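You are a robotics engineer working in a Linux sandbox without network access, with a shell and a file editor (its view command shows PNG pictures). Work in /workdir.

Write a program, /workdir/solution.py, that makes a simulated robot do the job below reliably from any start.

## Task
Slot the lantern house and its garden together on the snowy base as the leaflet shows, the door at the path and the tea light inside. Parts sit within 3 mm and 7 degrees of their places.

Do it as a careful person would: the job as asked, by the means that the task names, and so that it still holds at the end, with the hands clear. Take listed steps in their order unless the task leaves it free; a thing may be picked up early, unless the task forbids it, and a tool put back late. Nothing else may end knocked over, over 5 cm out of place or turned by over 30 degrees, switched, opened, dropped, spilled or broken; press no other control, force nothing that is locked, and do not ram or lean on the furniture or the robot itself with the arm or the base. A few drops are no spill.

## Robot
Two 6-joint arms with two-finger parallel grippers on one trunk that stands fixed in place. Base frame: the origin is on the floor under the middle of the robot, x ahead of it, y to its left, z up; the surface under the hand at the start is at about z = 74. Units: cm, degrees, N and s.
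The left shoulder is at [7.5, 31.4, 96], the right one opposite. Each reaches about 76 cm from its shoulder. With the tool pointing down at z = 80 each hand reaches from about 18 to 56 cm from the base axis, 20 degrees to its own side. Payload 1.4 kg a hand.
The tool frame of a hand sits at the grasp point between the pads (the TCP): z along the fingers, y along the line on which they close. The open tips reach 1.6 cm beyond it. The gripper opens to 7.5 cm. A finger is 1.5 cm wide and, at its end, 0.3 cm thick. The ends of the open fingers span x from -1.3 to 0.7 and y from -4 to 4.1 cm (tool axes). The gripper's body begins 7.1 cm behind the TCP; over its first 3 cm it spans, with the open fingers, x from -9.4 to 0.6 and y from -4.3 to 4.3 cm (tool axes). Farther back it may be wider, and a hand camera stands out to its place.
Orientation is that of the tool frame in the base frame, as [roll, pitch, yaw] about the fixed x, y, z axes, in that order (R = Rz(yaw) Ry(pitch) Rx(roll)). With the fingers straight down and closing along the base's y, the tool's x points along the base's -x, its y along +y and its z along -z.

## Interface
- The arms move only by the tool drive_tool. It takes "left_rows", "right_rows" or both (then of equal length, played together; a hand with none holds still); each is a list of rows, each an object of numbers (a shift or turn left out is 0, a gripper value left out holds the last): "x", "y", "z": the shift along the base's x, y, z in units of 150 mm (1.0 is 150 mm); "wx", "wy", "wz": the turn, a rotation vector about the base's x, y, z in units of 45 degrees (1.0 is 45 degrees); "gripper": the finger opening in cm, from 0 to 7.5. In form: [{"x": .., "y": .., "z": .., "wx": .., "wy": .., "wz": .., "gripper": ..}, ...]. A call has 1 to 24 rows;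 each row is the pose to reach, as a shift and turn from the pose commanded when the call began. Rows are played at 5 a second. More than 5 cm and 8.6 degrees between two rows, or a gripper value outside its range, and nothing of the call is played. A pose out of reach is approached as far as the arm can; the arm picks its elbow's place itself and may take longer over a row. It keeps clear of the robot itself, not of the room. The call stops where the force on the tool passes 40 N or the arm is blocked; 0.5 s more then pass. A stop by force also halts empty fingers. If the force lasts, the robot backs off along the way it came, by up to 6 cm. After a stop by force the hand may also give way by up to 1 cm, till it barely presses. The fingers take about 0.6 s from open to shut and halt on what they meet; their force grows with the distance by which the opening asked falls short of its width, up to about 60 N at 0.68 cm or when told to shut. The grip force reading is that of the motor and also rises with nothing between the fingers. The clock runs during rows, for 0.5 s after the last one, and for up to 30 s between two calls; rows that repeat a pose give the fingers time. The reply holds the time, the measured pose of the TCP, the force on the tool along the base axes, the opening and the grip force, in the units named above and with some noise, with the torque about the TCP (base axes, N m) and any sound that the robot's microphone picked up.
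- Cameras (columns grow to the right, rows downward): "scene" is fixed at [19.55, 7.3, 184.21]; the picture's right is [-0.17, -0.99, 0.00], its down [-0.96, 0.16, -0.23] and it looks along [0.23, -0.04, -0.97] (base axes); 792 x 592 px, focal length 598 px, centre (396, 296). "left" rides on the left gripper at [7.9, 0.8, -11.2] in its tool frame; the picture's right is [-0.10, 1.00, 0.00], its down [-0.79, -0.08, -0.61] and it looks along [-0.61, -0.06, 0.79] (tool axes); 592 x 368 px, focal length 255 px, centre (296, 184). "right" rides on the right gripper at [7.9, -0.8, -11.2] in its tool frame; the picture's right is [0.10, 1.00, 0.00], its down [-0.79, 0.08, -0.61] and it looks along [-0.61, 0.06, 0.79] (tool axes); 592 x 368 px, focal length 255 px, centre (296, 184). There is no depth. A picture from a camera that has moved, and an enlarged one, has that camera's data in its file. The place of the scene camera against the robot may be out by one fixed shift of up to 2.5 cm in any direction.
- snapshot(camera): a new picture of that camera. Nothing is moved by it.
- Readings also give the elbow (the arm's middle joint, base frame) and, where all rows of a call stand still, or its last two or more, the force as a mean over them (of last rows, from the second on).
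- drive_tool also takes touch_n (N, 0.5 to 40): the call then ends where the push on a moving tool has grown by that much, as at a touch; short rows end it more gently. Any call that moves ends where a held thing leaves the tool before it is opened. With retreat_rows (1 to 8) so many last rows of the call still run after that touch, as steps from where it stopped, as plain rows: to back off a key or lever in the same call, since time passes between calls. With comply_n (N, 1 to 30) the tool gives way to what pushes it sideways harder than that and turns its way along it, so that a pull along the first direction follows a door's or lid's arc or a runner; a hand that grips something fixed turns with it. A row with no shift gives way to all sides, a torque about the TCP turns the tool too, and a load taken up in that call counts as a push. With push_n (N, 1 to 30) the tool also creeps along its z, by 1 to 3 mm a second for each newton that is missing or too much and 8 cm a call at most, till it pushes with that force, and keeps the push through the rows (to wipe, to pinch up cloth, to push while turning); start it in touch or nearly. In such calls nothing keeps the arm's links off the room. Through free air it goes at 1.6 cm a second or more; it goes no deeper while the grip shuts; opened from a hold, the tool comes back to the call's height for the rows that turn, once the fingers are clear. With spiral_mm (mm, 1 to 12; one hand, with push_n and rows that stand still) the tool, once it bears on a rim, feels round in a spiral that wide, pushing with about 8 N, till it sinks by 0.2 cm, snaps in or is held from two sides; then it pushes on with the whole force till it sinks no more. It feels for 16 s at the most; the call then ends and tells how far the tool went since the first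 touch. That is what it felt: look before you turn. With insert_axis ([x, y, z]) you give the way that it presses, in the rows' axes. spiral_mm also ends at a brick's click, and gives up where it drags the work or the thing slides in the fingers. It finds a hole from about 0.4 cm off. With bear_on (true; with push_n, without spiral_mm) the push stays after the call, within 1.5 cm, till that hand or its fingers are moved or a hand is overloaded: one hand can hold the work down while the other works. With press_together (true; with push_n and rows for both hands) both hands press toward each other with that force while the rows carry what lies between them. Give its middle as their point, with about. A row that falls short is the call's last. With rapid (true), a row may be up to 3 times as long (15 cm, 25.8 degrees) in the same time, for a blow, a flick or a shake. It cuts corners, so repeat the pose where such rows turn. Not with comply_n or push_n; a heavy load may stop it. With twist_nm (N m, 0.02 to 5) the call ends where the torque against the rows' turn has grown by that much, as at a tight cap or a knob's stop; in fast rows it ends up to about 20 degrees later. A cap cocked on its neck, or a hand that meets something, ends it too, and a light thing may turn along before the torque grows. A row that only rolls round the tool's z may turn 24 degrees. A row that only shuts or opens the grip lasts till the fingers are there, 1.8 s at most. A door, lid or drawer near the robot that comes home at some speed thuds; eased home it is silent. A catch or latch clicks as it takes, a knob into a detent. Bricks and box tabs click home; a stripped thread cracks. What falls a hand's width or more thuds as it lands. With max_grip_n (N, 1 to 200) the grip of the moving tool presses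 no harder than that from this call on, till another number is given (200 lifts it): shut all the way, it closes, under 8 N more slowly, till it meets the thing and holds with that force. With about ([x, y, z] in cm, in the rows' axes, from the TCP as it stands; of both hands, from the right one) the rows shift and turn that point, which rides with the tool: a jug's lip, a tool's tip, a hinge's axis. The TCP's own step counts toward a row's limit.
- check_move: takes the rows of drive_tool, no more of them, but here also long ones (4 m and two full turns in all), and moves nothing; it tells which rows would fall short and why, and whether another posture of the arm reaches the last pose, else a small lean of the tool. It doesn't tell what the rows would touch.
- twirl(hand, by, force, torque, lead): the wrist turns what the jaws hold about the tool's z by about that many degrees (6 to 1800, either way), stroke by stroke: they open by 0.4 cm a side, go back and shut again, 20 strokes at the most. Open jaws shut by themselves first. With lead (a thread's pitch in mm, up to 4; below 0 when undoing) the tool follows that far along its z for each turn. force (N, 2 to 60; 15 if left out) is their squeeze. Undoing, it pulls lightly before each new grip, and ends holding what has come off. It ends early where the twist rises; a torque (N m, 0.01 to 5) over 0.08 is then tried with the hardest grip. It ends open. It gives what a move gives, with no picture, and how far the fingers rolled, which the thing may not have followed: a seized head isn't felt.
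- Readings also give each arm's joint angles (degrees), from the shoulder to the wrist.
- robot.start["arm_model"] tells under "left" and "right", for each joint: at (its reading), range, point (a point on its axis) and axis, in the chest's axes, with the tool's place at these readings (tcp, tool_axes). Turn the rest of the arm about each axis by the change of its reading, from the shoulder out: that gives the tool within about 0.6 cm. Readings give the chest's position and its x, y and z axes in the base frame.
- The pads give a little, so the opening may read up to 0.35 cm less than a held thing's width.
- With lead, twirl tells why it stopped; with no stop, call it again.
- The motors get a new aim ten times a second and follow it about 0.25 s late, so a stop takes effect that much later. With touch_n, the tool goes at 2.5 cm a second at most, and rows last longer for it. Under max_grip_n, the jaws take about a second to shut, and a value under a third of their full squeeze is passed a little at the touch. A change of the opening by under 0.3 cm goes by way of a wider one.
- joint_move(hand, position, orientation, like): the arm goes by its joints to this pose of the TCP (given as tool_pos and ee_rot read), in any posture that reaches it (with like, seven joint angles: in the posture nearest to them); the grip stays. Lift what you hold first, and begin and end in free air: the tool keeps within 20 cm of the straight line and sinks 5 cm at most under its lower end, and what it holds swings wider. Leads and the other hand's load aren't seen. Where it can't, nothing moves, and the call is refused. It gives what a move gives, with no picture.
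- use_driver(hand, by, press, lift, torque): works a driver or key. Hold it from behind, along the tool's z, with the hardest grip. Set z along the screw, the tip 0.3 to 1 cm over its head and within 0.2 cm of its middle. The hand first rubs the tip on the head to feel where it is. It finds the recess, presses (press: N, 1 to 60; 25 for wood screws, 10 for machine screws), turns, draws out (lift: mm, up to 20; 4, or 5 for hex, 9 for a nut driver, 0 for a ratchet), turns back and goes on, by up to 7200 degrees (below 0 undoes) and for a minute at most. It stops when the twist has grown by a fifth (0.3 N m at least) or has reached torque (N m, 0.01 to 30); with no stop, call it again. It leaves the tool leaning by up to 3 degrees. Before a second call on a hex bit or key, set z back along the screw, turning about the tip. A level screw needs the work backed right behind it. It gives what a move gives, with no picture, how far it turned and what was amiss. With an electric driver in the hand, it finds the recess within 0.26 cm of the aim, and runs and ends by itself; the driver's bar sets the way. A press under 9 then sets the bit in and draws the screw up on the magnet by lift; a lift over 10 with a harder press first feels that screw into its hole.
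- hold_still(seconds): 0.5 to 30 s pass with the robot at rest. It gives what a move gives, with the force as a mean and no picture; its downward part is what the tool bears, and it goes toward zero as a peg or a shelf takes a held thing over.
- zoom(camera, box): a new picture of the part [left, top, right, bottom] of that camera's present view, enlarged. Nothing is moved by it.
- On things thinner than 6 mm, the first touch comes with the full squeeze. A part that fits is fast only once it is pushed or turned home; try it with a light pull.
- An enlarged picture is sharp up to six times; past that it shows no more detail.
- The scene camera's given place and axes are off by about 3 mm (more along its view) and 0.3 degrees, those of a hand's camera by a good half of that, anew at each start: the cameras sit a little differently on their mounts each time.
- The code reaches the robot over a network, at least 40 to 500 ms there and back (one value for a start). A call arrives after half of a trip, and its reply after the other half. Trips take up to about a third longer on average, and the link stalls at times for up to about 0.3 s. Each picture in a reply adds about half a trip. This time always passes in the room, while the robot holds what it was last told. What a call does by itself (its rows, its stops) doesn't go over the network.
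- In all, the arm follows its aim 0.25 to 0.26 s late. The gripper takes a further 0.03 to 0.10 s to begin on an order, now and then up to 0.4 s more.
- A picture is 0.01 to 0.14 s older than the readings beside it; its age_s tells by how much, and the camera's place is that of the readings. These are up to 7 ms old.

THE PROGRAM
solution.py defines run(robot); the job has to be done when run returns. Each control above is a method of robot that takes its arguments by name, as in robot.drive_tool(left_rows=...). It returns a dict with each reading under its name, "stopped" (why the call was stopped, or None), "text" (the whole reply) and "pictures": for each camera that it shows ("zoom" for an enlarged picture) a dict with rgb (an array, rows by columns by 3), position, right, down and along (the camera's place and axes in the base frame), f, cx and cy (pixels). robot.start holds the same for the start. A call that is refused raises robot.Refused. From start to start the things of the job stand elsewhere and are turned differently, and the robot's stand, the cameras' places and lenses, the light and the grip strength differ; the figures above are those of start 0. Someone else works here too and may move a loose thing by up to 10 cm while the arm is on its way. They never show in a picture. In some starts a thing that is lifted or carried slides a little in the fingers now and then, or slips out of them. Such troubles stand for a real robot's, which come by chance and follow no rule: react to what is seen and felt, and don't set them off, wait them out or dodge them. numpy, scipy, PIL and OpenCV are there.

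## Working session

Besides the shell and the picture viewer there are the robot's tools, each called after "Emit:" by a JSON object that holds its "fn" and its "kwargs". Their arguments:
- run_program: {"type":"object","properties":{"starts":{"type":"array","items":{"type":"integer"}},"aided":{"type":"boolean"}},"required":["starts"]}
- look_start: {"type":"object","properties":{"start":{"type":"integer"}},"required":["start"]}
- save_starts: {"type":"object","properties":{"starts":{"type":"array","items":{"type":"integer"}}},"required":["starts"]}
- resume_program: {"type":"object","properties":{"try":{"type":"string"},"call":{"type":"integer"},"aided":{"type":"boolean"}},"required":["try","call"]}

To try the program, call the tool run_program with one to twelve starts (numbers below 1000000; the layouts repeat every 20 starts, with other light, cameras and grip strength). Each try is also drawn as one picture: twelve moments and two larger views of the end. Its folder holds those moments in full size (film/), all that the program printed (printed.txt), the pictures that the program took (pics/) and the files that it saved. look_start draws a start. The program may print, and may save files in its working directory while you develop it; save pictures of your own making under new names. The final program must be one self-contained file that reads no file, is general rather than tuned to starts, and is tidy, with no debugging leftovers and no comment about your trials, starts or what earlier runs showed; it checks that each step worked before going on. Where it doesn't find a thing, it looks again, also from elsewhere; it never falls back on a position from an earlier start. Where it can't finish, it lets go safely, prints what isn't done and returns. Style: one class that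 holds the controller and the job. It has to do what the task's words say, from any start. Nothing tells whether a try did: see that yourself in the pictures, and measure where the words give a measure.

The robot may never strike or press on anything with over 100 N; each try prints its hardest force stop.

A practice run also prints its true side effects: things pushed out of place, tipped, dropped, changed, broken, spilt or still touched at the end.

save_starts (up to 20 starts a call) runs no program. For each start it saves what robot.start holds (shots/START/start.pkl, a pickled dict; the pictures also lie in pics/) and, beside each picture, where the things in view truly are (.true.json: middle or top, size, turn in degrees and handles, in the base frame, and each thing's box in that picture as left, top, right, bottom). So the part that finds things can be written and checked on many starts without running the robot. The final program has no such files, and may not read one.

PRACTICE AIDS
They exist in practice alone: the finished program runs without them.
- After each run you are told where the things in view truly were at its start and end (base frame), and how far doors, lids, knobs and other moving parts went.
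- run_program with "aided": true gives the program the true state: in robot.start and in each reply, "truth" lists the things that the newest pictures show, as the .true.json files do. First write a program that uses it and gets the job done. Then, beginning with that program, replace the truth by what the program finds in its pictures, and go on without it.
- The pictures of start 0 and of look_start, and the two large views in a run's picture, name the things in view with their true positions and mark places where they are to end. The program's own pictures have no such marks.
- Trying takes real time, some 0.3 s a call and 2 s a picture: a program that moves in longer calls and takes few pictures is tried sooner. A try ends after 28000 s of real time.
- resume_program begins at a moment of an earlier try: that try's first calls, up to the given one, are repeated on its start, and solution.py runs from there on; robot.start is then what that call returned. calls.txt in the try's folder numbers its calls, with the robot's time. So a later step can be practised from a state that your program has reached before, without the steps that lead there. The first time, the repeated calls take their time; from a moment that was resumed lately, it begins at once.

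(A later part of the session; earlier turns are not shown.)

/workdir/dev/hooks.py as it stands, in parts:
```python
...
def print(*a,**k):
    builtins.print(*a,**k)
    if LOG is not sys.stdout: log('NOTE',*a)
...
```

Emit:
{"fn": "run_program", "kwargs": {"starts": [252,253,254,255,256,257,258,259,260,261,262,263]}}

```text
start 252: the program ran to its end; ended at 1354 s after 960 calls; force stops 0; side effects: none; picture: runs/045_start252/film.png
truly, at the start (base frame, cm): snowy base middle [35.5, 0.3, 76.2], turned 172.0 degrees; battery tea light middle [52.9, 18.5, 76.6], turned 173.0 degrees; door wall middle [28.8, 27.0, 78.2], turned -95.0 degrees; window wall middle [34.3, 26.6, 78.2], turned -95.0 degrees; gable wall middle [28.6, -11.1, 79.5], turned -5.0 degrees; gable wall middle [28.1, -16.3, 79.5], turned -5.0 degrees; folded roof middle [45.8, -18.6, 78.3], turned -95.0 degrees; chimney middle [24.6, -29.3, 75.3], turned 174.0 degrees; tabbed tree half middle [40.2, 30.6, 78.8], turned -95.0 degrees; pointed tree half middle [25.7, -21.6, 79.0], turned -5.0 degrees; tabbed tree half middle [39.4, 22.1, 78.8], turned -95.0 degrees; pointed tree half middle [34.1, -22.3, 79.0], turned -5.0 degrees; picket fence middle [46.1, 29.6, 76.8], turned -95.0 degrees; snowman middle [45.4, 21.1, 78.1], turned -95.0 degrees; teal project board middle [38.9, 4.6, 74.9], turned -95.0 degrees; lantern house leaflet middle [71.7, -2.4, 87.3], turned -94.0 degrees
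truly, at the end (base frame, cm): snowy base middle [35.5, 0.3, 76.2], turned 172.0 degrees; battery tea light middle [35.0, -2.3, 78.8], turned 144.0 degrees; door wall middle [35.5, 0.5, 79.4], turned -8.0 degrees; window wall middle [34.7, -5.0, 79.4], turned -8.0 degrees; gable wall middle [38.7, -2.8, 81.7], turned 82.0 degrees; gable wall middle [31.6, -1.7, 81.7], turned 82.0 degrees; folded roof middle [35.1, -2.3, 85.1], turned 172.0 degrees; chimney middle [33.2, -2.0, 87.7], turned -8.0 degrees; tabbed tree half middle [27.5, 2.7, 80.0], turned 172.0 degrees; pointed tree half middle [27.5, 2.7, 81.2], turned 82.0 degrees; tabbed tree half middle [43.1, -4.4, 80.0], turned -9.0 degrees; pointed tree half middle [43.1, -4.4, 81.2], turned 81.0 degrees; picket fence middle [41.5, 5.3, 78.1], turned 171.0 degrees; snowman middle [33.3, 6.3, 79.3], turned 172.0 degrees
the door wall slipped out of the fingers; looking round
the fingers missed the chimney; looking round
the fingers missed the chimney; looking round
The lantern house and its garden are built.

start 253: the program ran to its end; ended at 1101 s after 907 calls; force stops 0; side effects: none; picture: runs/045_start253/film.png
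truly, at the start (base frame, cm): snowy base middle [52.7, 0.4, 76.2], turned 135.0 degrees; battery tea light middle [63.6, 26.8, 76.6], turned -144.0 degrees; door wall middle [37.5, 23.5, 78.2], turned -90.0 degrees; window wall middle [43.0, 23.5, 78.2], turned -90.0 degrees; gable wall middle [40.5, -14.5, 79.5], turned 0.0 degrees; gable wall middle [40.5, -19.7, 79.5], turned 0.0 degrees; folded roof middle [43.7, -32.3, 78.0], turned -92.0 degrees; chimney middle [36.3, -7.7, 76.9], turned -38.0 degrees; tabbed tree half middle [48.5, 28.0, 78.8], turned -90.0 degrees; pointed tree half middle [38.5, -25.2, 79.0], turned 0.0 degrees; tabbed tree half middle [48.5, 19.5, 78.8], turned -90.0 degrees; pointed tree half middle [47.0, -25.2, 79.0], turned 0.0 degrees; picket fence middle [54.5, 27.5, 76.8], turned -90.0 degrees; snowman middle [54.5, 19.0, 78.1], turned -90.0 degrees
truly, at the end (base frame, cm): snowy base middle [41.5, 3.9, 76.2], turned 135.0 degrees; battery tea light middle [39.8, 2.1, 78.8], turned -115.0 degrees; door wall middle [41.7, 4.1, 79.4], turned -45.0 degrees; window wall middle [37.8, 0.1, 79.4], turned -45.0 degrees; gable wall middle [42.3, -0.4, 81.7], turned 45.0 degrees; gable wall middle [37.2, 4.7, 81.7], turned 45.0 degrees; folded roof middle [39.8, 2.1, 85.1], turned 135.0 degrees; chimney middle [38.4, 3.5, 87.7], turned -45.0 degrees; tabbed tree half middle [36.5, 10.7, 80.0], turned -45.0 degrees; pointed tree half middle [36.5, 10.7, 81.2], turned 45.0 degrees; tabbed tree half middle [44.8, -4.4, 80.0], turned -45.0 degrees; pointed tree half middle [44.8, -4.4, 81.2], turned 45.0 degrees; picket fence middle [49.2, 4.3, 78.1], turned -45.0 degrees; snowman middle [43.3, 9.9, 79.3], turned 135.0 degrees
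The lantern house and its garden are built.

start 254: the program ran to its end; ended at 1150 s after 926 calls; force stops 0; side effects: none; picture: runs/045_start254/film.png
truly, at the start (base frame, cm): snowy base middle [50.7, 1.9, 76.2], turned 115.0 degrees; battery tea light middle [61.0, 26.7, 76.2], turned -100.0 degrees; door wall middle [32.5, 23.5, 78.2], turned -90.0 degrees; window wall middle [38.0, 23.5, 78.2], turned -90.0 degrees; gable wall middle [35.5, -14.5, 79.5], turned 0.0 degrees; gable wall middle [35.5, -19.7, 79.5], turned 0.0 degrees; folded roof middle [60.3, -26.5, 77.9], turned -15.0 degrees; chimney middle [38.6, -32.5, 75.3], turned -162.0 degrees; tabbed tree half middle [43.5, 28.0, 78.8], turned -90.0 degrees; pointed tree half middle [33.5, -25.2, 79.0], turned 0.0 degrees; tabbed tree half middle [43.5, 19.5, 78.8], turned -90.0 degrees; pointed tree half middle [42.0, -25.2, 79.0], turned 0.0 degrees; picket fence middle [49.5, 27.5, 76.8], turned -90.0 degrees; snowman middle [49.5, 19.0, 78.1], turned -90.0 degrees; teal project board middle [44.5, 2.0, 74.9], turned -90.0 degrees
truly, at the end (base frame, cm): snowy base middle [36.2, 2.1, 76.2], turned 120.0 degrees; door wall middle [36.5, 2.3, 79.4], turned -60.0 degrees; window wall middle [31.7, -0.5, 79.4], turned -60.0 degrees; gable wall middle [35.9, -2.2, 81.7], turned 30.0 degrees; gable wall middle [32.3, 4.0, 81.7], turned 30.0 degrees; folded roof middle [34.1, 0.8, 85.1], turned 120.0 degrees; chimney middle [33.1, 2.5, 87.7], turned -60.0 degrees; tabbed tree half middle [33.1, 9.9, 80.0], turned -60.0 degrees; pointed tree half middle [33.1, 9.9, 81.2], turned 30.0 degrees; tabbed tree half middle [37.4, -6.8, 80.0], turned -60.0 degrees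; pointed tree half middle [37.4, -6.8, 81.2], turned 30.0 degrees; picket fence middle [43.9, 0.5, 78.1], turned -60.0 degrees; snowman middle [39.5, 7.5, 79.3], turned 120.0 degrees
the base slipped out of the fingers; looking round
the tea light is not where it was; looking round
The lantern house and its garden are built.

start 255: the program ran to its end; ended at 957 s after 842 calls; force stops 0; side effects: none; picture: runs/045_start255/film.png
truly, at the start (base frame, cm): snowy base middle [38.5, 7.0, 76.2], turned -90.0 degrees; battery tea light middle [51.9, 14.7, 76.6], turned 177.0 degrees; door wall middle [27.5, 28.5, 78.2], turned -90.0 degrees; window wall middle [33.0, 28.5, 78.2], turned -90.0 degrees; gable wall middle [30.5, -9.5, 79.5], turned 0.0 degrees; gable wall middle [30.5, -14.7, 79.5], turned 0.0 degrees; folded roof middle [42.5, -12.6, 78.3], turned -95.0 degrees; chimney middle [50.5, 8.7, 76.9], turned -32.0 degrees; tabbed tree half middle [38.5, 33.0, 78.8], turned -90.0 degrees; pointed tree half middle [28.5, -20.2, 79.0], turned 0.0 degrees; tabbed tree half middle [38.5, 24.5, 78.8], turned -90.0 degrees; pointed tree half middle [37.0, -20.2, 79.0], turned 0.0 degrees; picket fence middle [44.5, 32.5, 76.8], turned -90.0 degrees; snowman middle [44.5, 24.0, 78.1], turned -90.0 degrees; teal project board middle [39.5, 7.0, 74.9], turned -90.0 degrees; lantern house leaflet middle [69.8, 3.6, 87.3], turned -84.0 degrees
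truly, at the end (base frame, cm): snowy base middle [37.6, 1.4, 76.2], turned -30.0 degrees; battery tea light middle [38.8, 3.5, 78.8], turned 105.0 degrees; door wall middle [37.5, 1.1, 79.4], turned 150.0 degrees; window wall middle [40.2, 6.0, 79.4], turned -30.0 degrees; gable wall middle [35.7, 5.3, 81.7], turned 60.0 degrees; gable wall middle [42.0, 1.7, 81.7], turned 60.0 degrees; folded roof middle [38.8, 3.6, 85.1], turned -30.0 degrees; chimney middle [40.5, 2.6, 87.7], turned -30.0 degrees; tabbed tree half middle [44.1, -3.8, 80.0], turned 150.0 degrees; pointed tree half middle [44.2, -3.8, 81.2], turned 60.0 degrees; tabbed tree half middle [32.1, 8.5, 80.0], turned -30.0 degrees; pointed tree half middle [32.2, 8.5, 81.2], turned 60.0 degrees; picket fence middle [30.1, -1.0, 78.1], turned 150.0 degrees; snowman middle [37.4, -4.9, 79.3], turned -30.0 degrees
The lantern house and its garden are built.

start 256: the program ran to its end; ended at 962 s after 838 calls; force stops 0; side effects: none; picture: runs/045_start256/film.png
truly, at the start (base frame, cm): snowy base middle [39.5, 6.3, 76.2], turned -175.0 degrees; door wall middle [32.5, 28.5, 78.2], turned -90.0 degrees; window wall middle [38.0, 28.5, 78.2], turned -90.0 degrees; gable wall middle [35.5, -9.5, 79.5], turned 0.0 degrees; gable wall middle [35.5, -14.7, 79.5], turned 0.0 degrees; folded roof middle [56.3, -24.3, 77.9], turned -159.0 degrees; chimney middle [58.4, 5.0, 76.9], turned -79.0 degrees; tabbed tree half middle [43.5, 33.0, 78.8], turned -90.0 degrees; pointed tree half middle [33.5, -20.2, 79.0], turned 0.0 degrees; tabbed tree half middle [43.5, 24.5, 78.8], turned -90.0 degrees; pointed tree half middle [42.0, -20.2, 79.0], turned 0.0 degrees; picket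 fence middle [49.5, 32.5, 76.8], turned -90.0 degrees; snowman middle [49.5, 24.0, 78.1], turned -90.0 degrees; teal project board middle [44.5, 7.0, 74.9], turned -90.0 degrees
truly, at the end (base frame, cm): snowy base middle [39.5, 6.3, 76.2], turned -175.0 degrees; battery tea light middle [39.7, 3.8, 78.8], turned -132.0 degrees; door wall middle [39.5, 6.6, 79.4], turned 5.0 degrees; window wall middle [39.9, 1.0, 79.4], turned 5.0 degrees; gable wall middle [43.3, 4.2, 81.7], turned -85.0 degrees; gable wall middle [36.1, 3.5, 81.7], turned 95.0 degrees; folded roof middle [39.8, 3.8, 85.1], turned -175.0 degrees; chimney middle [37.8, 3.7, 87.7], turned 5.0 degrees; tabbed tree half middle [31.2, 6.8, 80.0], turned -175.0 degrees; pointed tree half middle [31.1, 6.8, 81.2], turned 95.0 degrees; tabbed tree half middle [48.0, 3.5, 80.0], turned 5.0 degrees; pointed tree half middle [48.0, 3.6, 81.2], turned 95.0 degrees; picket fence middle [44.2, 12.5, 78.1], turned -175.0 degrees; snowman middle [36.0, 11.6, 79.3], turned -176.0 degrees
the tea light is not where it was; looking round
The lantern house and its garden are built.

start 257: the program ran to its end; ended at 1057 s after 894 calls; force stops 0; side effects: none; picture: runs/045_start257/film.png
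truly, at the start (base frame, cm): snowy base middle [52.1, 9.0, 76.2], turned 93.0 degrees; battery tea light middle [64.0, 22.3, 76.6], turned 35.0 degrees; door wall middle [40.3, 33.4, 78.2], turned -88.0 degrees; window wall middle [45.8, 33.6, 78.2], turned -88.0 degrees; gable wall middle [44.9, -4.4, 79.5], turned 2.0 degrees; gable wall middle [45.1, -9.6, 79.5], turned 2.0 degrees; folded roof middle [63.0, -17.6, 77.9], turned -147.0 degrees; chimney middle [70.7, 7.1, 76.0], turned 136.0 degrees; tabbed tree half middle [51.2, 38.4, 78.8], turned -88.0 degrees; pointed tree half middle [43.3, -15.2, 79.0], turned 2.0 degrees; tabbed tree half middle [51.5, 29.9, 78.8], turned -88.0 degrees; pointed tree half middle [51.8, -14.9, 79.0], turned 2.0 degrees; picket fence middle [57.2, 38.1, 76.8], turned -88.0 degrees; snowman middle [57.5, 29.6, 78.1], turned -88.0 degrees; teal project board middle [53.2, 12.4, 74.9], turned -88.0 degrees
truly, at the end (base frame, cm): snowy base middle [44.9, 12.3, 76.2], turned 92.0 degrees; door wall middle [45.2, 12.4, 79.4], turned 92.0 degrees; window wall middle [39.6, 12.1, 79.4], turned 92.0 degrees; gable wall middle [42.6, 8.7, 81.7], turned 3.0 degrees; gable wall middle [42.3, 15.9, 81.7], turned 3.0 degrees; folded roof middle [42.5, 12.2, 85.1], turned 92.0 degrees; chimney middle [42.4, 14.2, 87.7], turned 92.0 degrees; tabbed tree half middle [45.8, 20.7, 80.0], turned 93.0 degrees; pointed tree half middle [45.8, 20.6, 81.2], turned 3.0 degrees; tabbed tree half middle [41.7, 3.9, 80.0], turned -87.0 degrees; pointed tree half middle [41.7, 3.9, 81.2], turned 3.0 degrees; picket fence middle [50.9, 7.4, 78.1], turned 92.0 degrees; snowman middle [50.4, 15.6, 79.3], turned 92.0 degrees
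The lantern house and its garden are built.

start 258: the program ran to its end; ended at 1227 s after 939 calls; force stops 0; side effects: none; picture: runs/045_start258/film.png
truly, at the start (base frame, cm): snowy base middle [48.5, 2.0, 76.2], turned -90.0 degrees; battery tea light middle [60.9, 26.4, 76.6], turned 73.0 degrees; door wall middle [37.5, 23.5, 78.2], turned -90.0 degrees; window wall middle [43.0, 23.5, 78.2], turned -90.0 degrees; gable wall middle [40.5, -14.5, 79.5], turned 0.0 degrees; gable wall middle [40.5, -19.7, 79.5], turned 0.0 degrees; folded roof middle [50.2, -32.9, 77.9], turned 8.0 degrees; chimney middle [36.3, -4.8, 76.9], turned -152.0 degrees; tabbed tree half middle [48.5, 28.0, 78.8], turned -90.0 degrees; pointed tree half middle [38.5, -25.2, 79.0], turned 0.0 degrees; tabbed tree half middle [48.5, 19.5, 78.8], turned -90.0 degrees; pointed tree half middle [47.0, -25.2, 79.0], turned 0.0 degrees; picket fence middle [54.5, 27.5, 76.8], turned -90.0 degrees; snowman middle [54.5, 19.0, 78.1], turned -90.0 degrees; teal project board middle [49.5, 2.0, 74.9], turned -90.0 degrees
truly, at the end (base frame, cm): snowy base middle [41.5, 3.7, 76.2], turned 105.0 degrees; battery tea light middle [39.2, 3.0, 78.8], turned 69.0 degrees; door wall middle [41.8, 3.8, 79.4], turned -75.0 degrees; window wall middle [36.4, 2.3, 79.4], turned -75.0 degrees; gable wall middle [40.1, -0.4, 81.7], turned 15.0 degrees; gable wall middle [38.2, 6.6, 81.7], turned 15.0 degrees; folded roof middle [39.2, 3.1, 85.1], turned 105.0 degrees; chimney middle [38.6, 5.0, 87.7], turned -75.0 degrees; tabbed tree half middle [40.5, 12.1, 80.0], turned -75.0 degrees; pointed tree half middle [40.6, 12.1, 81.2], turned 15.0 degrees; tabbed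 tree half middle [40.3, -5.2, 80.0], turned -75.0 degrees; pointed tree half middle [40.3, -5.2, 81.2], turned 15.0 degrees; picket fence middle [48.5, 0.2, 78.1], turned -75.0 degrees; snowman middle [46.2, 8.1, 79.3], turned 105.0 degrees
the base is not where it was; looking round
The lantern house and its garden are built.

start 259: the program ran to its end; ended at 909 s after 803 calls; force stops 0; side effects: none; picture: runs/045_start259/film.png
truly, at the start (base frame, cm): snowy base middle [37.7, 4.6, 76.2], turned -16.0 degrees; battery tea light middle [43.6, 26.4, 76.6], turned 68.0 degrees; door wall middle [22.5, 28.5, 78.2], turned -90.0 degrees; window wall middle [28.0, 28.5, 78.2], turned -90.0 degrees; gable wall middle [25.5, -9.5, 79.5], turned 0.0 degrees; gable wall middle [25.5, -14.7, 79.5], turned 0.0 degrees; folded roof middle [45.0, -20.9, 78.3], turned 32.0 degrees; chimney middle [35.1, 19.3, 76.9], turned -82.0 degrees; tabbed tree half middle [33.5, 33.0, 78.8], turned -90.0 degrees; pointed tree half middle [23.5, -20.2, 79.0], turned 0.0 degrees; tabbed tree half middle [33.5, 24.5, 78.8], turned -90.0 degrees; pointed tree half middle [32.0, -20.2, 79.0], turned 0.0 degrees; picket fence middle [39.5, 32.5, 76.8], turned -90.0 degrees; snowman middle [39.5, 24.0, 78.1], turned -90.0 degrees; teal project board middle [34.5, 7.0, 74.9], turned -90.0 degrees; lantern house leaflet middle [68.1, 3.7, 87.3], turned -78.0 degrees
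truly, at the end (base frame, cm): snowy base middle [34.5, 1.1, 76.2], turned 0.0 degrees; battery tea light middle [34.5, 3.6, 78.8], turned -23.0 degrees; door wall middle [34.5, 0.8, 79.4], turned 0.0 degrees; window wall middle [34.5, 6.4, 79.4], turned 0.0 degrees; gable wall middle [30.9, 3.6, 81.7], turned 90.0 degrees; gable wall middle [38.1, 3.5, 81.7], turned 90.0 degrees; folded roof middle [34.6, 3.6, 85.1], turned 0.0 degrees; chimney middle [36.6, 3.5, 87.7], turned 0.0 degrees; tabbed tree half middle [42.8, -0.1, 80.0], turned 180.0 degrees; pointed tree half middle [42.9, -0.1, 81.2], turned 90.0 degrees; tabbed tree half middle [26.2, 4.6, 80.0], turned 0.0 degrees; pointed tree half middle [26.1, 4.6, 81.2], turned 90.0 degrees; picket fence middle [29.3, -4.7, 78.1], turned -180.0 degrees; snowman middle [37.5, -4.5, 79.3], turned 0.0 degrees
The lantern house and its garden are built.

start 260: the program ran to its end; ended at 1263 s after 989 calls; force stops 0; side effects: none; picture: runs/045_start260/film.png
truly, at the start (base frame, cm): snowy base middle [55.8, 13.0, 76.2], turned -102.0 degrees; battery tea light middle [65.5, 37.3, 76.3], turned -38.0 degrees; door wall middle [37.5, 33.5, 78.2], turned -90.0 degrees; window wall middle [43.0, 33.5, 78.2], turned -90.0 degrees; gable wall middle [40.5, -4.5, 79.5], turned 0.0 degrees; gable wall middle [40.5, -9.7, 79.5], turned 0.0 degrees; folded roof middle [37.7, -22.6, 77.9], turned 98.0 degrees; chimney middle [67.6, -13.4, 75.3], turned -64.0 degrees; tabbed tree half middle [48.5, 38.0, 78.8], turned -90.0 degrees; pointed tree half middle [38.5, -15.2, 79.0], turned 0.0 degrees; tabbed tree half middle [48.5, 29.5, 78.8], turned -90.0 degrees; pointed tree half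 middle [47.0, -15.2, 79.0], turned 0.0 degrees; picket fence middle [54.5, 37.5, 76.8], turned -90.0 degrees; snowman middle [54.5, 29.0, 78.1], turned -90.0 degrees
truly, at the end (base frame, cm): snowy base middle [41.3, 10.1, 76.2], turned 135.0 degrees; battery tea light middle [39.6, 8.3, 78.8], turned 69.0 degrees; door wall middle [41.6, 10.4, 79.4], turned 135.0 degrees; window wall middle [37.6, 6.3, 79.4], turned 135.0 degrees; gable wall middle [42.2, 5.9, 81.7], turned 46.0 degrees; gable wall middle [37.1, 10.9, 81.7], turned 46.0 degrees; folded roof middle [39.6, 8.4, 85.1], turned 135.0 degrees; chimney middle [38.2, 9.8, 87.7], turned -45.0 degrees; tabbed tree half middle [36.3, 16.8, 80.0], turned 135.0 degrees; pointed tree half middle [36.3, 16.8, 81.2], turned 46.0 degrees; tabbed tree half middle [44.8, 1.8, 80.0], turned -45.0 degrees; pointed tree half middle [44.8, 1.9, 81.2], turned 45.0 degrees; picket fence middle [49.1, 10.7, 78.1], turned 135.0 degrees; snowman middle [43.1, 16.2, 79.3], turned 135.0 degrees
the tea light is not where it was; looking round
the fence slipped out of the fingers; looking round
The lantern house and its garden are built.

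start 261: the program ran to its end; ended at 893 s after 821 calls; force stops 0; side effects: none; picture: runs/045_start261/film.png
truly, at the start (base frame, cm): snowy base middle [47.6, -0.2, 76.2], turned 177.0 degrees; battery tea light middle [61.5, 29.2, 76.3], turned 117.0 degrees; door wall middle [33.4, 24.3, 78.2], turned -91.0 degrees; window wall middle [38.9, 24.3, 78.2], turned -91.0 degrees; gable wall middle [35.9, -13.7, 79.5], turned -1.0 degrees; gable wall middle [35.8, -18.9, 79.5], turned -1.0 degrees; folded roof middle [52.0, -25.3, 78.3], turned 92.0 degrees; chimney middle [56.1, 11.7, 76.9], turned 30.0 degrees; tabbed tree half middle [44.4, 28.7, 78.8], turned -91.0 degrees; pointed tree half middle [33.8, -24.4, 79.0], turned -1.0 degrees; tabbed tree half middle [44.3, 20.2, 78.8], turned -91.0 degrees; pointed tree half middle [42.3, -24.5, 79.0], turned -1.0 degrees; picket fence middle [50.4, 28.1, 76.8], turned -91.0 degrees; snowman middle [50.3, 19.6, 78.1], turned -91.0 degrees; teal project board middle [45.1, 2.7, 74.9], turned -91.0 degrees
truly, at the end (base frame, cm): snowy base middle [36.6, 2.5, 76.2], turned 119.0 degrees; door wall middle [36.9, 2.6, 79.4], turned -62.0 degrees; window wall middle [32.0, -0.1, 79.4], turned -62.0 degrees; gable wall middle [36.2, -1.9, 81.7], turned 29.0 degrees; gable wall middle [32.8, 4.4, 81.7], turned 29.0 degrees; folded roof middle [34.5, 1.3, 85.1], turned 118.0 degrees; chimney middle [33.5, 3.1, 87.7], turned -62.0 degrees; tabbed tree half middle [33.7, 10.4, 80.0], turned -61.0 degrees; pointed tree half middle [33.7, 10.4, 81.2], turned 29.0 degrees; tabbed tree half middle [37.5, -6.5, 80.0], turned -61.0 degrees; pointed tree half middle [37.5, -6.4, 81.2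], turned 29.0 degrees; picket fence middle [44.2, 0.7, 78.1], turned -61.0 degrees; snowman middle [40.1, 7.8, 79.3], turned 118.0 degrees
the roof slipped out of the fingers; looking round
The lantern house and its garden are built.

start 262: the program ran to its end; ended at 1092 s after 839 calls; force stops 0; side effects: none; picture: runs/045_start262/film.png
truly, at the start (base frame, cm): snowy base middle [42.2, 1.8, 76.2], turned 46.0 degrees; battery tea light middle [49.6, 23.9, 76.6], turned -143.0 degrees; door wall middle [27.9, 23.8, 78.2], turned -89.0 degrees; window wall middle [33.4, 23.9, 78.2], turned -89.0 degrees; gable wall middle [31.4, -14.1, 79.5], turned 1.0 degrees; gable wall middle [31.5, -19.3, 79.5], turned 1.0 degrees; folded roof middle [50.1, -28.6, 77.9], turned -140.0 degrees; chimney middle [21.2, -0.1, 76.0], turned -116.0 degrees; tabbed tree half middle [38.8, 28.5, 78.8], turned -89.0 degrees; pointed tree half middle [29.6, -24.9, 79.0], turned 1.0 degrees; tabbed tree half middle [38.9, 20.0, 78.8], turned -89.0 degrees; pointed tree half middle [38.1, -24.7, 79.0], turned 1.0 degrees; picket fence middle [44.8, 28.1, 76.8], turned -89.0 degrees; snowman middle [44.9, 19.6, 78.1], turned -89.0 degrees; teal project board middle [40.2, 2.5, 74.9], turned -89.0 degrees; lantern house leaflet middle [69.3, 8.7, 87.3], turned -97.0 degrees
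truly, at the end (base frame, cm): snowy base middle [34.0, 2.3, 76.2], turned 151.0 degrees; door wall middle [34.2, 2.6, 79.4], turned -29.0 degrees; window wall middle [31.5, -2.3, 79.4], turned -29.0 degrees; gable wall middle [36.0, -1.6, 81.7], turned 61.0 degrees; gable wall middle [29.7, 1.9, 81.7], turned 61.0 degrees; folded roof middle [32.9, 0.1, 85.1], turned 151.0 degrees; chimney middle [31.2, 1.1, 87.7], turned -29.0 degrees; tabbed tree half middle [27.4, 7.4, 80.0], turned -29.0 degrees; pointed tree half middle [27.4, 7.4, 81.2], turned 61.0 degrees; tabbed tree half middle [39.6, -4.8, 80.0], turned -29.0 degrees; pointed tree half middle [39.6, -4.8, 81.2], turned 61.0 degrees; picket fence middle [41.4, 4.8, 78.1], turned -29.0 degrees; snowman middle [34.2, 8.6, 79.3], turned 151.0 degrees
The lantern house and its garden are built.

start 263: the program ran to its end; ended at 1109 s after 848 calls; force stops 0; side effects: none; picture: runs/045_start263/film.png
truly, at the start (base frame, cm): snowy base middle [34.0, 11.0, 76.2], turned -3.0 degrees; battery tea light middle [50.1, 25.7, 76.2], turned 94.0 degrees; door wall middle [21.6, 29.0, 78.2], turned -88.0 degrees; window wall middle [27.1, 29.2, 78.2], turned -88.0 degrees; gable wall middle [25.9, -8.9, 79.5], turned 2.0 degrees; gable wall middle [26.0, -14.1, 79.5], turned 2.0 degrees; folded roof middle [33.2, -27.3, 77.9], turned 160.0 degrees; chimney middle [42.8, -14.1, 76.9], turned -20.0 degrees; tabbed tree half middle [32.5, 33.8, 78.8], turned -88.0 degrees; pointed tree half middle [24.2, -19.6, 79.0], turned 2.0 degrees; tabbed tree half middle [32.7, 25.4, 78.8], turned -88.0 degrees; pointed tree half middle [32.7, -19.4, 79.0], turned 2.0 degrees; picket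 fence middle [38.5, 33.5, 76.8], turned -88.0 degrees; snowman middle [38.8, 25.1, 78.1], turned -88.0 degrees; teal project board middle [34.3, 7.9, 74.9], turned -88.0 degrees; lantern house leaflet middle [65.6, 1.5, 87.3], turned -88.0 degrees
truly, at the end (base frame, cm): snowy base middle [36.4, 2.1, 76.2], turned 152.0 degrees; battery tea light middle [35.2, -0.2, 78.8], turned 39.0 degrees; door wall middle [36.6, 2.3, 79.4], turned -28.0 degrees; window wall middle [34.0, -2.7, 79.4], turned -28.0 degrees; gable wall middle [38.4, -1.9, 81.7], turned 62.0 degrees; gable wall middle [32.1, 1.5, 81.7], turned 62.0 degrees; folded roof middle [35.2, -0.1, 85.2], turned 152.0 degrees; chimney middle [33.4, 0.8, 87.7], turned 152.0 degrees; tabbed tree half middle [29.6, 7.0, 80.0], turned 152.0 degrees; pointed tree half middle [29.6, 7.0, 81.2], turned 62.0 degrees; tabbed tree half middle [42.1, -4.9, 80.0], turned -28.0 degrees; pointed tree half middle [42.0, -4.9, 81.2], turned 62.0 degrees; picket fence middle [43.7, 4.7, 78.1], turned 152.0 degrees; snowman middle [36.4, 8.4, 79.3], turned 152.0 degrees
The lantern house and its garden are built.
```

```bash
cd /workdir && cat dev/ends.py; python3 dev/ends.py <<EOF
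252:B 35.5 0.3 76.2 172;L 35.0 -2.3 78.8 144;D 35.5 0.5 79.4 -8;W 34.7 -5.0 79.4 -8;G 38.7 -2.8 81.7 82;G 31.6 -1.7 81.7 82;R 35.1 -2.3 85.1 172;C 33.2 -2.0 87.7 -8;T 27.5 2.7 80.0 172;P 27.5 2.7 81.2 82;T 43.1 -4.4 80.0 -9;P 43.1 -4.4 81.2 81;F 41.5 5.3 78.1 171;S 33.3 6.3 79.3 172
253:B 41.5 3.9 76.2 135;L 39.8 2.1 78.8 -115;D 41.7 4.1 79.4 -45;W 37.8 0.1 79.4 -45;G 42.3 -0.4 81.7 45;G 37.2 4.7 81.7 45;R 39.8 2.1 85.1 135;C 38.4 3.5 87.7 -45;T 36.5 10.7 80.0 -45;P 36.5 10.7 81.2 45;T 44.8 -4.4 80.0 -45;P 44.8 -4.4 81.2 45;F 49.2 4.3 78.1 -45;S 43.3 9.9 79.3 135
254:B 36.2 2.1 76.2 120;D 36.5 2.3 79.4 -60;W 31.7 -0.5 79.4 -60;G 35.9 -2.2 81.7 30;G 32.3 4.0 81.7 30;R 34.1 0.8 85.1 120;C 33.1 2.5 87.7 -60;T 33.1 9.9 80.0 -60;P 33.1 9.9 81.2 30;T 37.4 -6.8 80.0 -60;P 37.4 -6.8 81.2 30;F 43.9 0.5 78.1 -60;S 39.5 7.5 79.3 120
255:B 37.6 1.4 76.2 -30;L 38.8 3.5 78.8 105;D 37.5 1.1 79.4 150;W 40.2 6.0 79.4 -30;G 35.7 5.3 81.7 60;G 42.0 1.7 81.7 60;R 38.8 3.6 85.1 -30;C 40.5 2.6 87.7 -30;T 44.1 -3.8 80.0 150;P 44.2 -3.8 81.2 60;T 32.1 8.5 80.0 -30;P 32.2 8.5 81.2 60;F 30.1 -1.0 78.1 150;S 37.4 -4.9 79.3 -30
256:B 39.5 6.3 76.2 -175;L 39.7 3.8 78.8 -132;D 39.5 6.6 79.4 5;W 39.9 1.0 79.4 5;G 43.3 4.2 81.7 -85;G 36.1 3.5 81.7 95;R 39.8 3.8 85.1 -175;C 37.8 3.7 87.7 5;T 31.2 6.8 80.0 -175;P 31.1 6.8 81.2 95;T 48.0 3.5 80.0 5;P 48.0 3.6 81.2 95;F 44.2 12.5 78.1 -175;S 36.0 11.6 79.3 -176
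257:B 44.9 12.3 76.2 92;D 45.2 12.4 79.4 92;W 39.6 12.1 79.4 92;G 42.6 8.7 81.7 3;G 42.3 15.9 81.7 3;R 42.5 12.2 85.1 92;C 42.4 14.2 87.7 92;T 45.8 20.7 80.0 93;P 45.8 20.6 81.2 3;T 41.7 3.9 80.0 -87;P 41.7 3.9 81.2 3;F 50.9 7.4 78.1 92;S 50.4 15.6 79.3 92
258:B 41.5 3.7 76.2 105;L 39.2 3.0 78.8 69;D 41.8 3.8 79.4 -75;W 36.4 2.3 79.4 -75;G 40.1 -0.4 81.7 15;G 38.2 6.6 81.7 15;R 39.2 3.1 85.1 105;C 38.6 5.0 87.7 -75;T 40.5 12.1 80.0 -75;P 40.6 12.1 81.2 15;T 40.3 -5.2 80.0 -75;P 40.3 -5.2 81.2 15;F 48.5 0.2 78.1 -75;S 46.2 8.1 79.3 105
259:B 34.5 1.1 76.2 0;L 34.5 3.6 78.8 -23;D 34.5 0.8 79.4 0;W 34.5 6.4 79.4 0;G 30.9 3.6 81.7 90;G 38.1 3.5 81.7 90;R 34.6 3.6 85.1 0;C 36.6 3.5 87.7 0;T 42.8 -0.1 80.0 180;P 42.9 -0.1 81.2 90;T 26.2 4.6 80.0 0;P 26.1 4.6 81.2 90;F 29.3 -4.7 78.1 -180;S 37.5 -4.5 79.3 0
260:B 41.3 10.1 76.2 135;L 39.6 8.3 78.8 69;D 41.6 10.4 79.4 135;W 37.6 6.3 79.4 135;G 42.2 5.9 81.7 46;G 37.1 10.9 81.7 46;R 39.6 8.4 85.1 135;C 38.2 9.8 87.7 -45;T 36.3 16.8 80.0 135;P 36.3 16.8 81.2 46;T 44.8 1.8 80.0 -45;P 44.8 1.9 81.2 45;F 49.1 10.7 78.1 135;S 43.1 16.2 79.3 135
261:B 36.6 2.5 76.2 119;D 36.9 2.6 79.4 -62;W 32.0 -0.1 79.4 -62;G 36.2 -1.9 81.7 29;G 32.8 4.4 81.7 29;R 34.5 1.3 85.1 118;C 33.5 3.1 87.7 -62;T 33.7 10.4 80.0 -61;P 33.7 10.4 81.2 29;T 37.5 -6.5 80.0 -61;P 37.5 -6.4 81.2 29;F 44.2 0.7 78.1 -61;S 40.1 7.8 79.3 118
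262:B 34.0 2.3 76.2 151;D 34.2 2.6 79.4 -29;W 31.5 -2.3 79.4 -29;G 36.0 -1.6 81.7 61;G 29.7 1.9 81.7 61;R 32.9 0.1 85.1 151;C 31.2 1.1 87.7 -29;T 27.4 7.4 80.0 -29;P 27.4 7.4 81.2 61;T 39.6 -4.8 80.0 -29;P 39.6 -4.8 81.2 61;F 41.4 4.8 78.1 -29;S 34.2 8.6 79.3 151
263:B 36.4 2.1 76.2 152;L 35.2 -0.2 78.8 39;D 36.6 2.3 79.4 -28;W 34.0 -2.7 79.4 -28;G 38.4 -1.9 81.7 62;G 32.1 1.5 81.7 62;R 35.2 -0.1 85.2 152;C 33.4 0.8 87.7 152;T 29.6 7.0 80.0 152;P 29.6 7.0 81.2 62;T 42.1 -4.9 80.0 -28;P 42.0 -4.9 81.2 62;F 43.7 4.7 78.1 152;S 36.4 8.4 79.3 152
EOF
ls runs/045_start254/film | head -40; ls runs/045_start254/pics | wc -l; df -h . | tail -1
```

```text
"""stdin: one line per start: number, then name x y z yaw; ...  -> misses in the base's frame"""
import sys, numpy as np
E={'L':[(0,2.5,2.6,None)],'D':[(0,-.3,3.2,0)],'W':[(0,5.3,3.2,0)],'G':[(-3.6,2.5,5.5,90),(3.6,2.5,5.5,90)],'R':[(0,2.5,8.9,0)],'C':[(2,2.5,11.5,0)],
   'T':[(-8.3,3.5,3.8,0),(8.3,-1.2,3.8,0)],'P':[(-8.3,3.5,5.0,90),(8.3,-1.2,5.0,90)],'F':[(-5.2,-5.8,1.85,0)],'S':[(3,-5.6,3.1,0)]}
for line in sys.stdin:
    if not line.strip(): continue
    n,rest=line.split(':'); items=[r.split() for r in rest.split(';')]
    b=np.array(items[0][1:],float); c,s=np.cos(np.radians(b[3])),np.sin(np.radians(b[3])); out=[]
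    for k,*v in items[1:]:
        v=np.array(v,float); d=v[:3]-b[:3]; p=np.array([c*d[0]+s*d[1],-s*d[0]+c*d[1],d[2]])
        e=min(E[k],key=lambda e:np.linalg.norm(p-e[:3])); per=360 if k in 'RS' else 180
        out.append((np.linalg.norm(p-e[:3])*10,0 if e[3] is None else abs((v[3]-b[3]-e[3]+per/2)%per-per/2),k))
    print(n,len(out),'parts; worst %.1f mm (%s),'%(max(out)[0],max(out)[2]),'worst turn %.0f'%max(o[1] for o in out))
252 13 parts; worst 2.0 mm (L), worst turn 1
253 13 parts; worst 1.0 mm (T), worst turn 0
254 12 parts; worst 1.0 mm (C), worst turn 0
255 13 parts; worst 1.1 mm (F), worst turn 0
256 13 parts; worst 1.0 mm (C), worst turn 1
257 12 parts; worst 1.1 mm (G), worst turn 1
258 13 parts; worst 1.3 mm (L), worst turn 0
259 13 parts; worst 1.4 mm (C), worst turn 0
260 13 parts; worst 1.8 mm (F), worst turn 1
261 12 parts; worst 1.4 mm (G), worst turn 1
262 12 parts; worst 1.6 mm (C), worst turn 0
263 13 parts; worst 1.5 mm (W), worst turn 0
00_0s.png
01_46s.png
02_85s.png
03_126s.png
04_183s.png
05_269s.png
06_413s.png
07_569s.png
08_747s.png
09_875s.png
10_1029s.png
11_1150s.png
966
/dev/vda        252G   26G   57G  31% /
```

View /workdir/runs/045_start254/film.png

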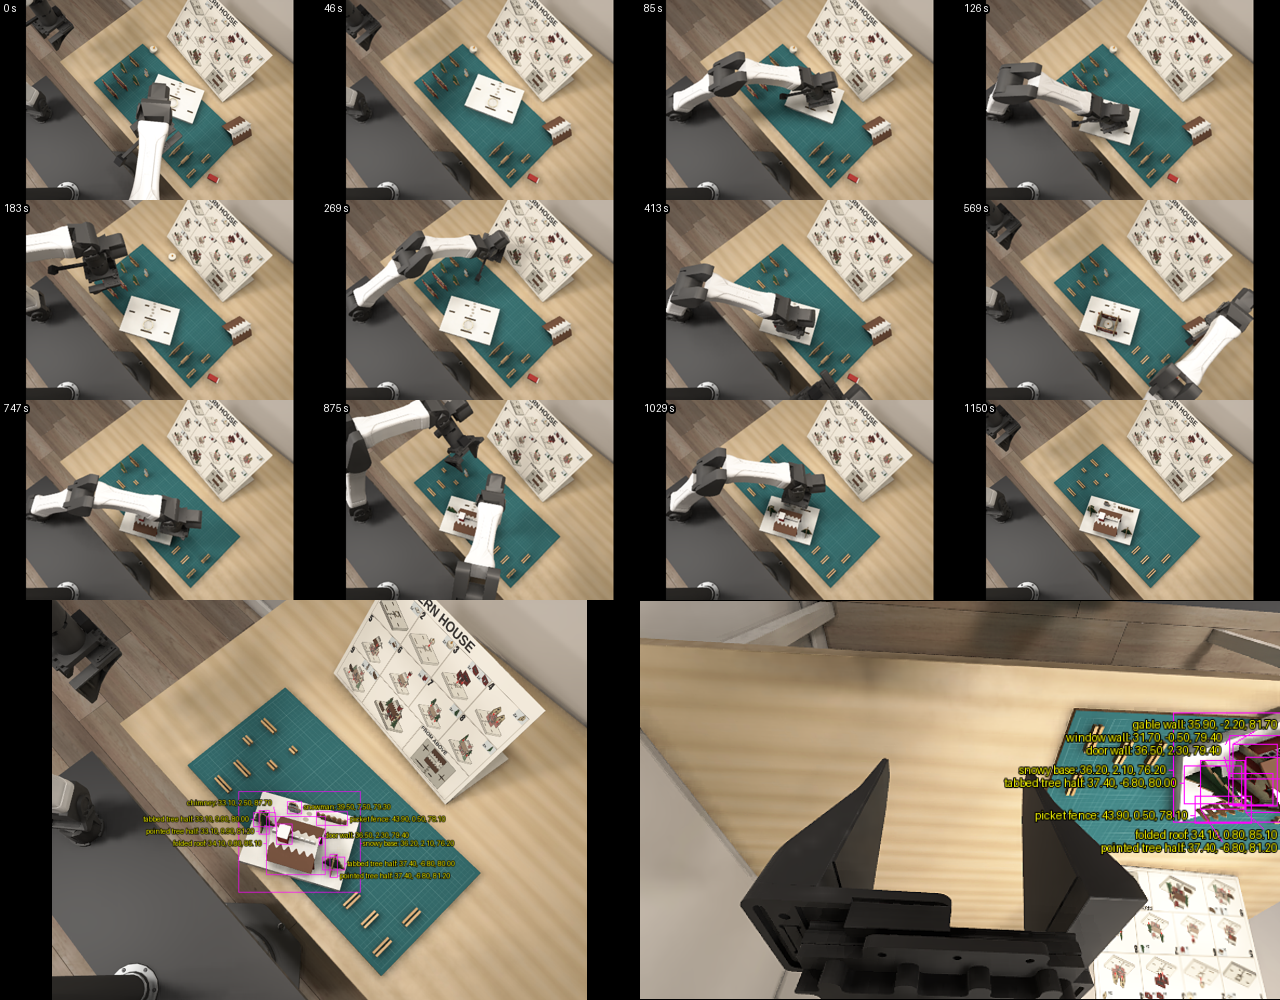

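```bash
cd /workdir && python3 - <<'EOF'
import glob,cv2,numpy as np
rows=[]
for s in (257,261,262):
    fs=sorted(glob.glob(f'runs/045_start{s}/film/*.png'))
    print(s,[f.split('/')[-1] for f in fs])
    ims=[]
    for f in fs[5:8]:
        im=cv2.imread(f); im=cv2.resize(im,(594,444)); cv2.putText(im,f'{s} '+f.split('/')[-1],(5,20),0,0.6,(0,255,255),2); ims.append(im)
    rows.append(np.hstack(ims))
cv2.imwrite('/tmp/lights045.png',np.vstack(rows))
EOF
```

```text
257 ['00_0s.png', '01_42s.png', '02_79s.png', '03_117s.png', '04_171s.png', '05_243s.png', '06_380s.png', '07_528s.png', '08_687s.png', '09_806s.png', '10_944s.png', '11_1057s.png']
261 ['00_0s.png', '01_41s.png', '02_83s.png', '03_108s.png', '04_155s.png', '05_219s.png', '06_304s.png', '07_420s.png', '08_578s.png', '09_678s.png', '10_793s.png', '11_893s.png']
262 ['00_0s.png', '01_44s.png', '02_87s.png', '03_128s.png', '04_179s.png', '05_252s.png', '06_393s.png', '07_540s.png', '08_709s.png', '09_830s.png', '10_971s.png', '11_1092s.png']
```

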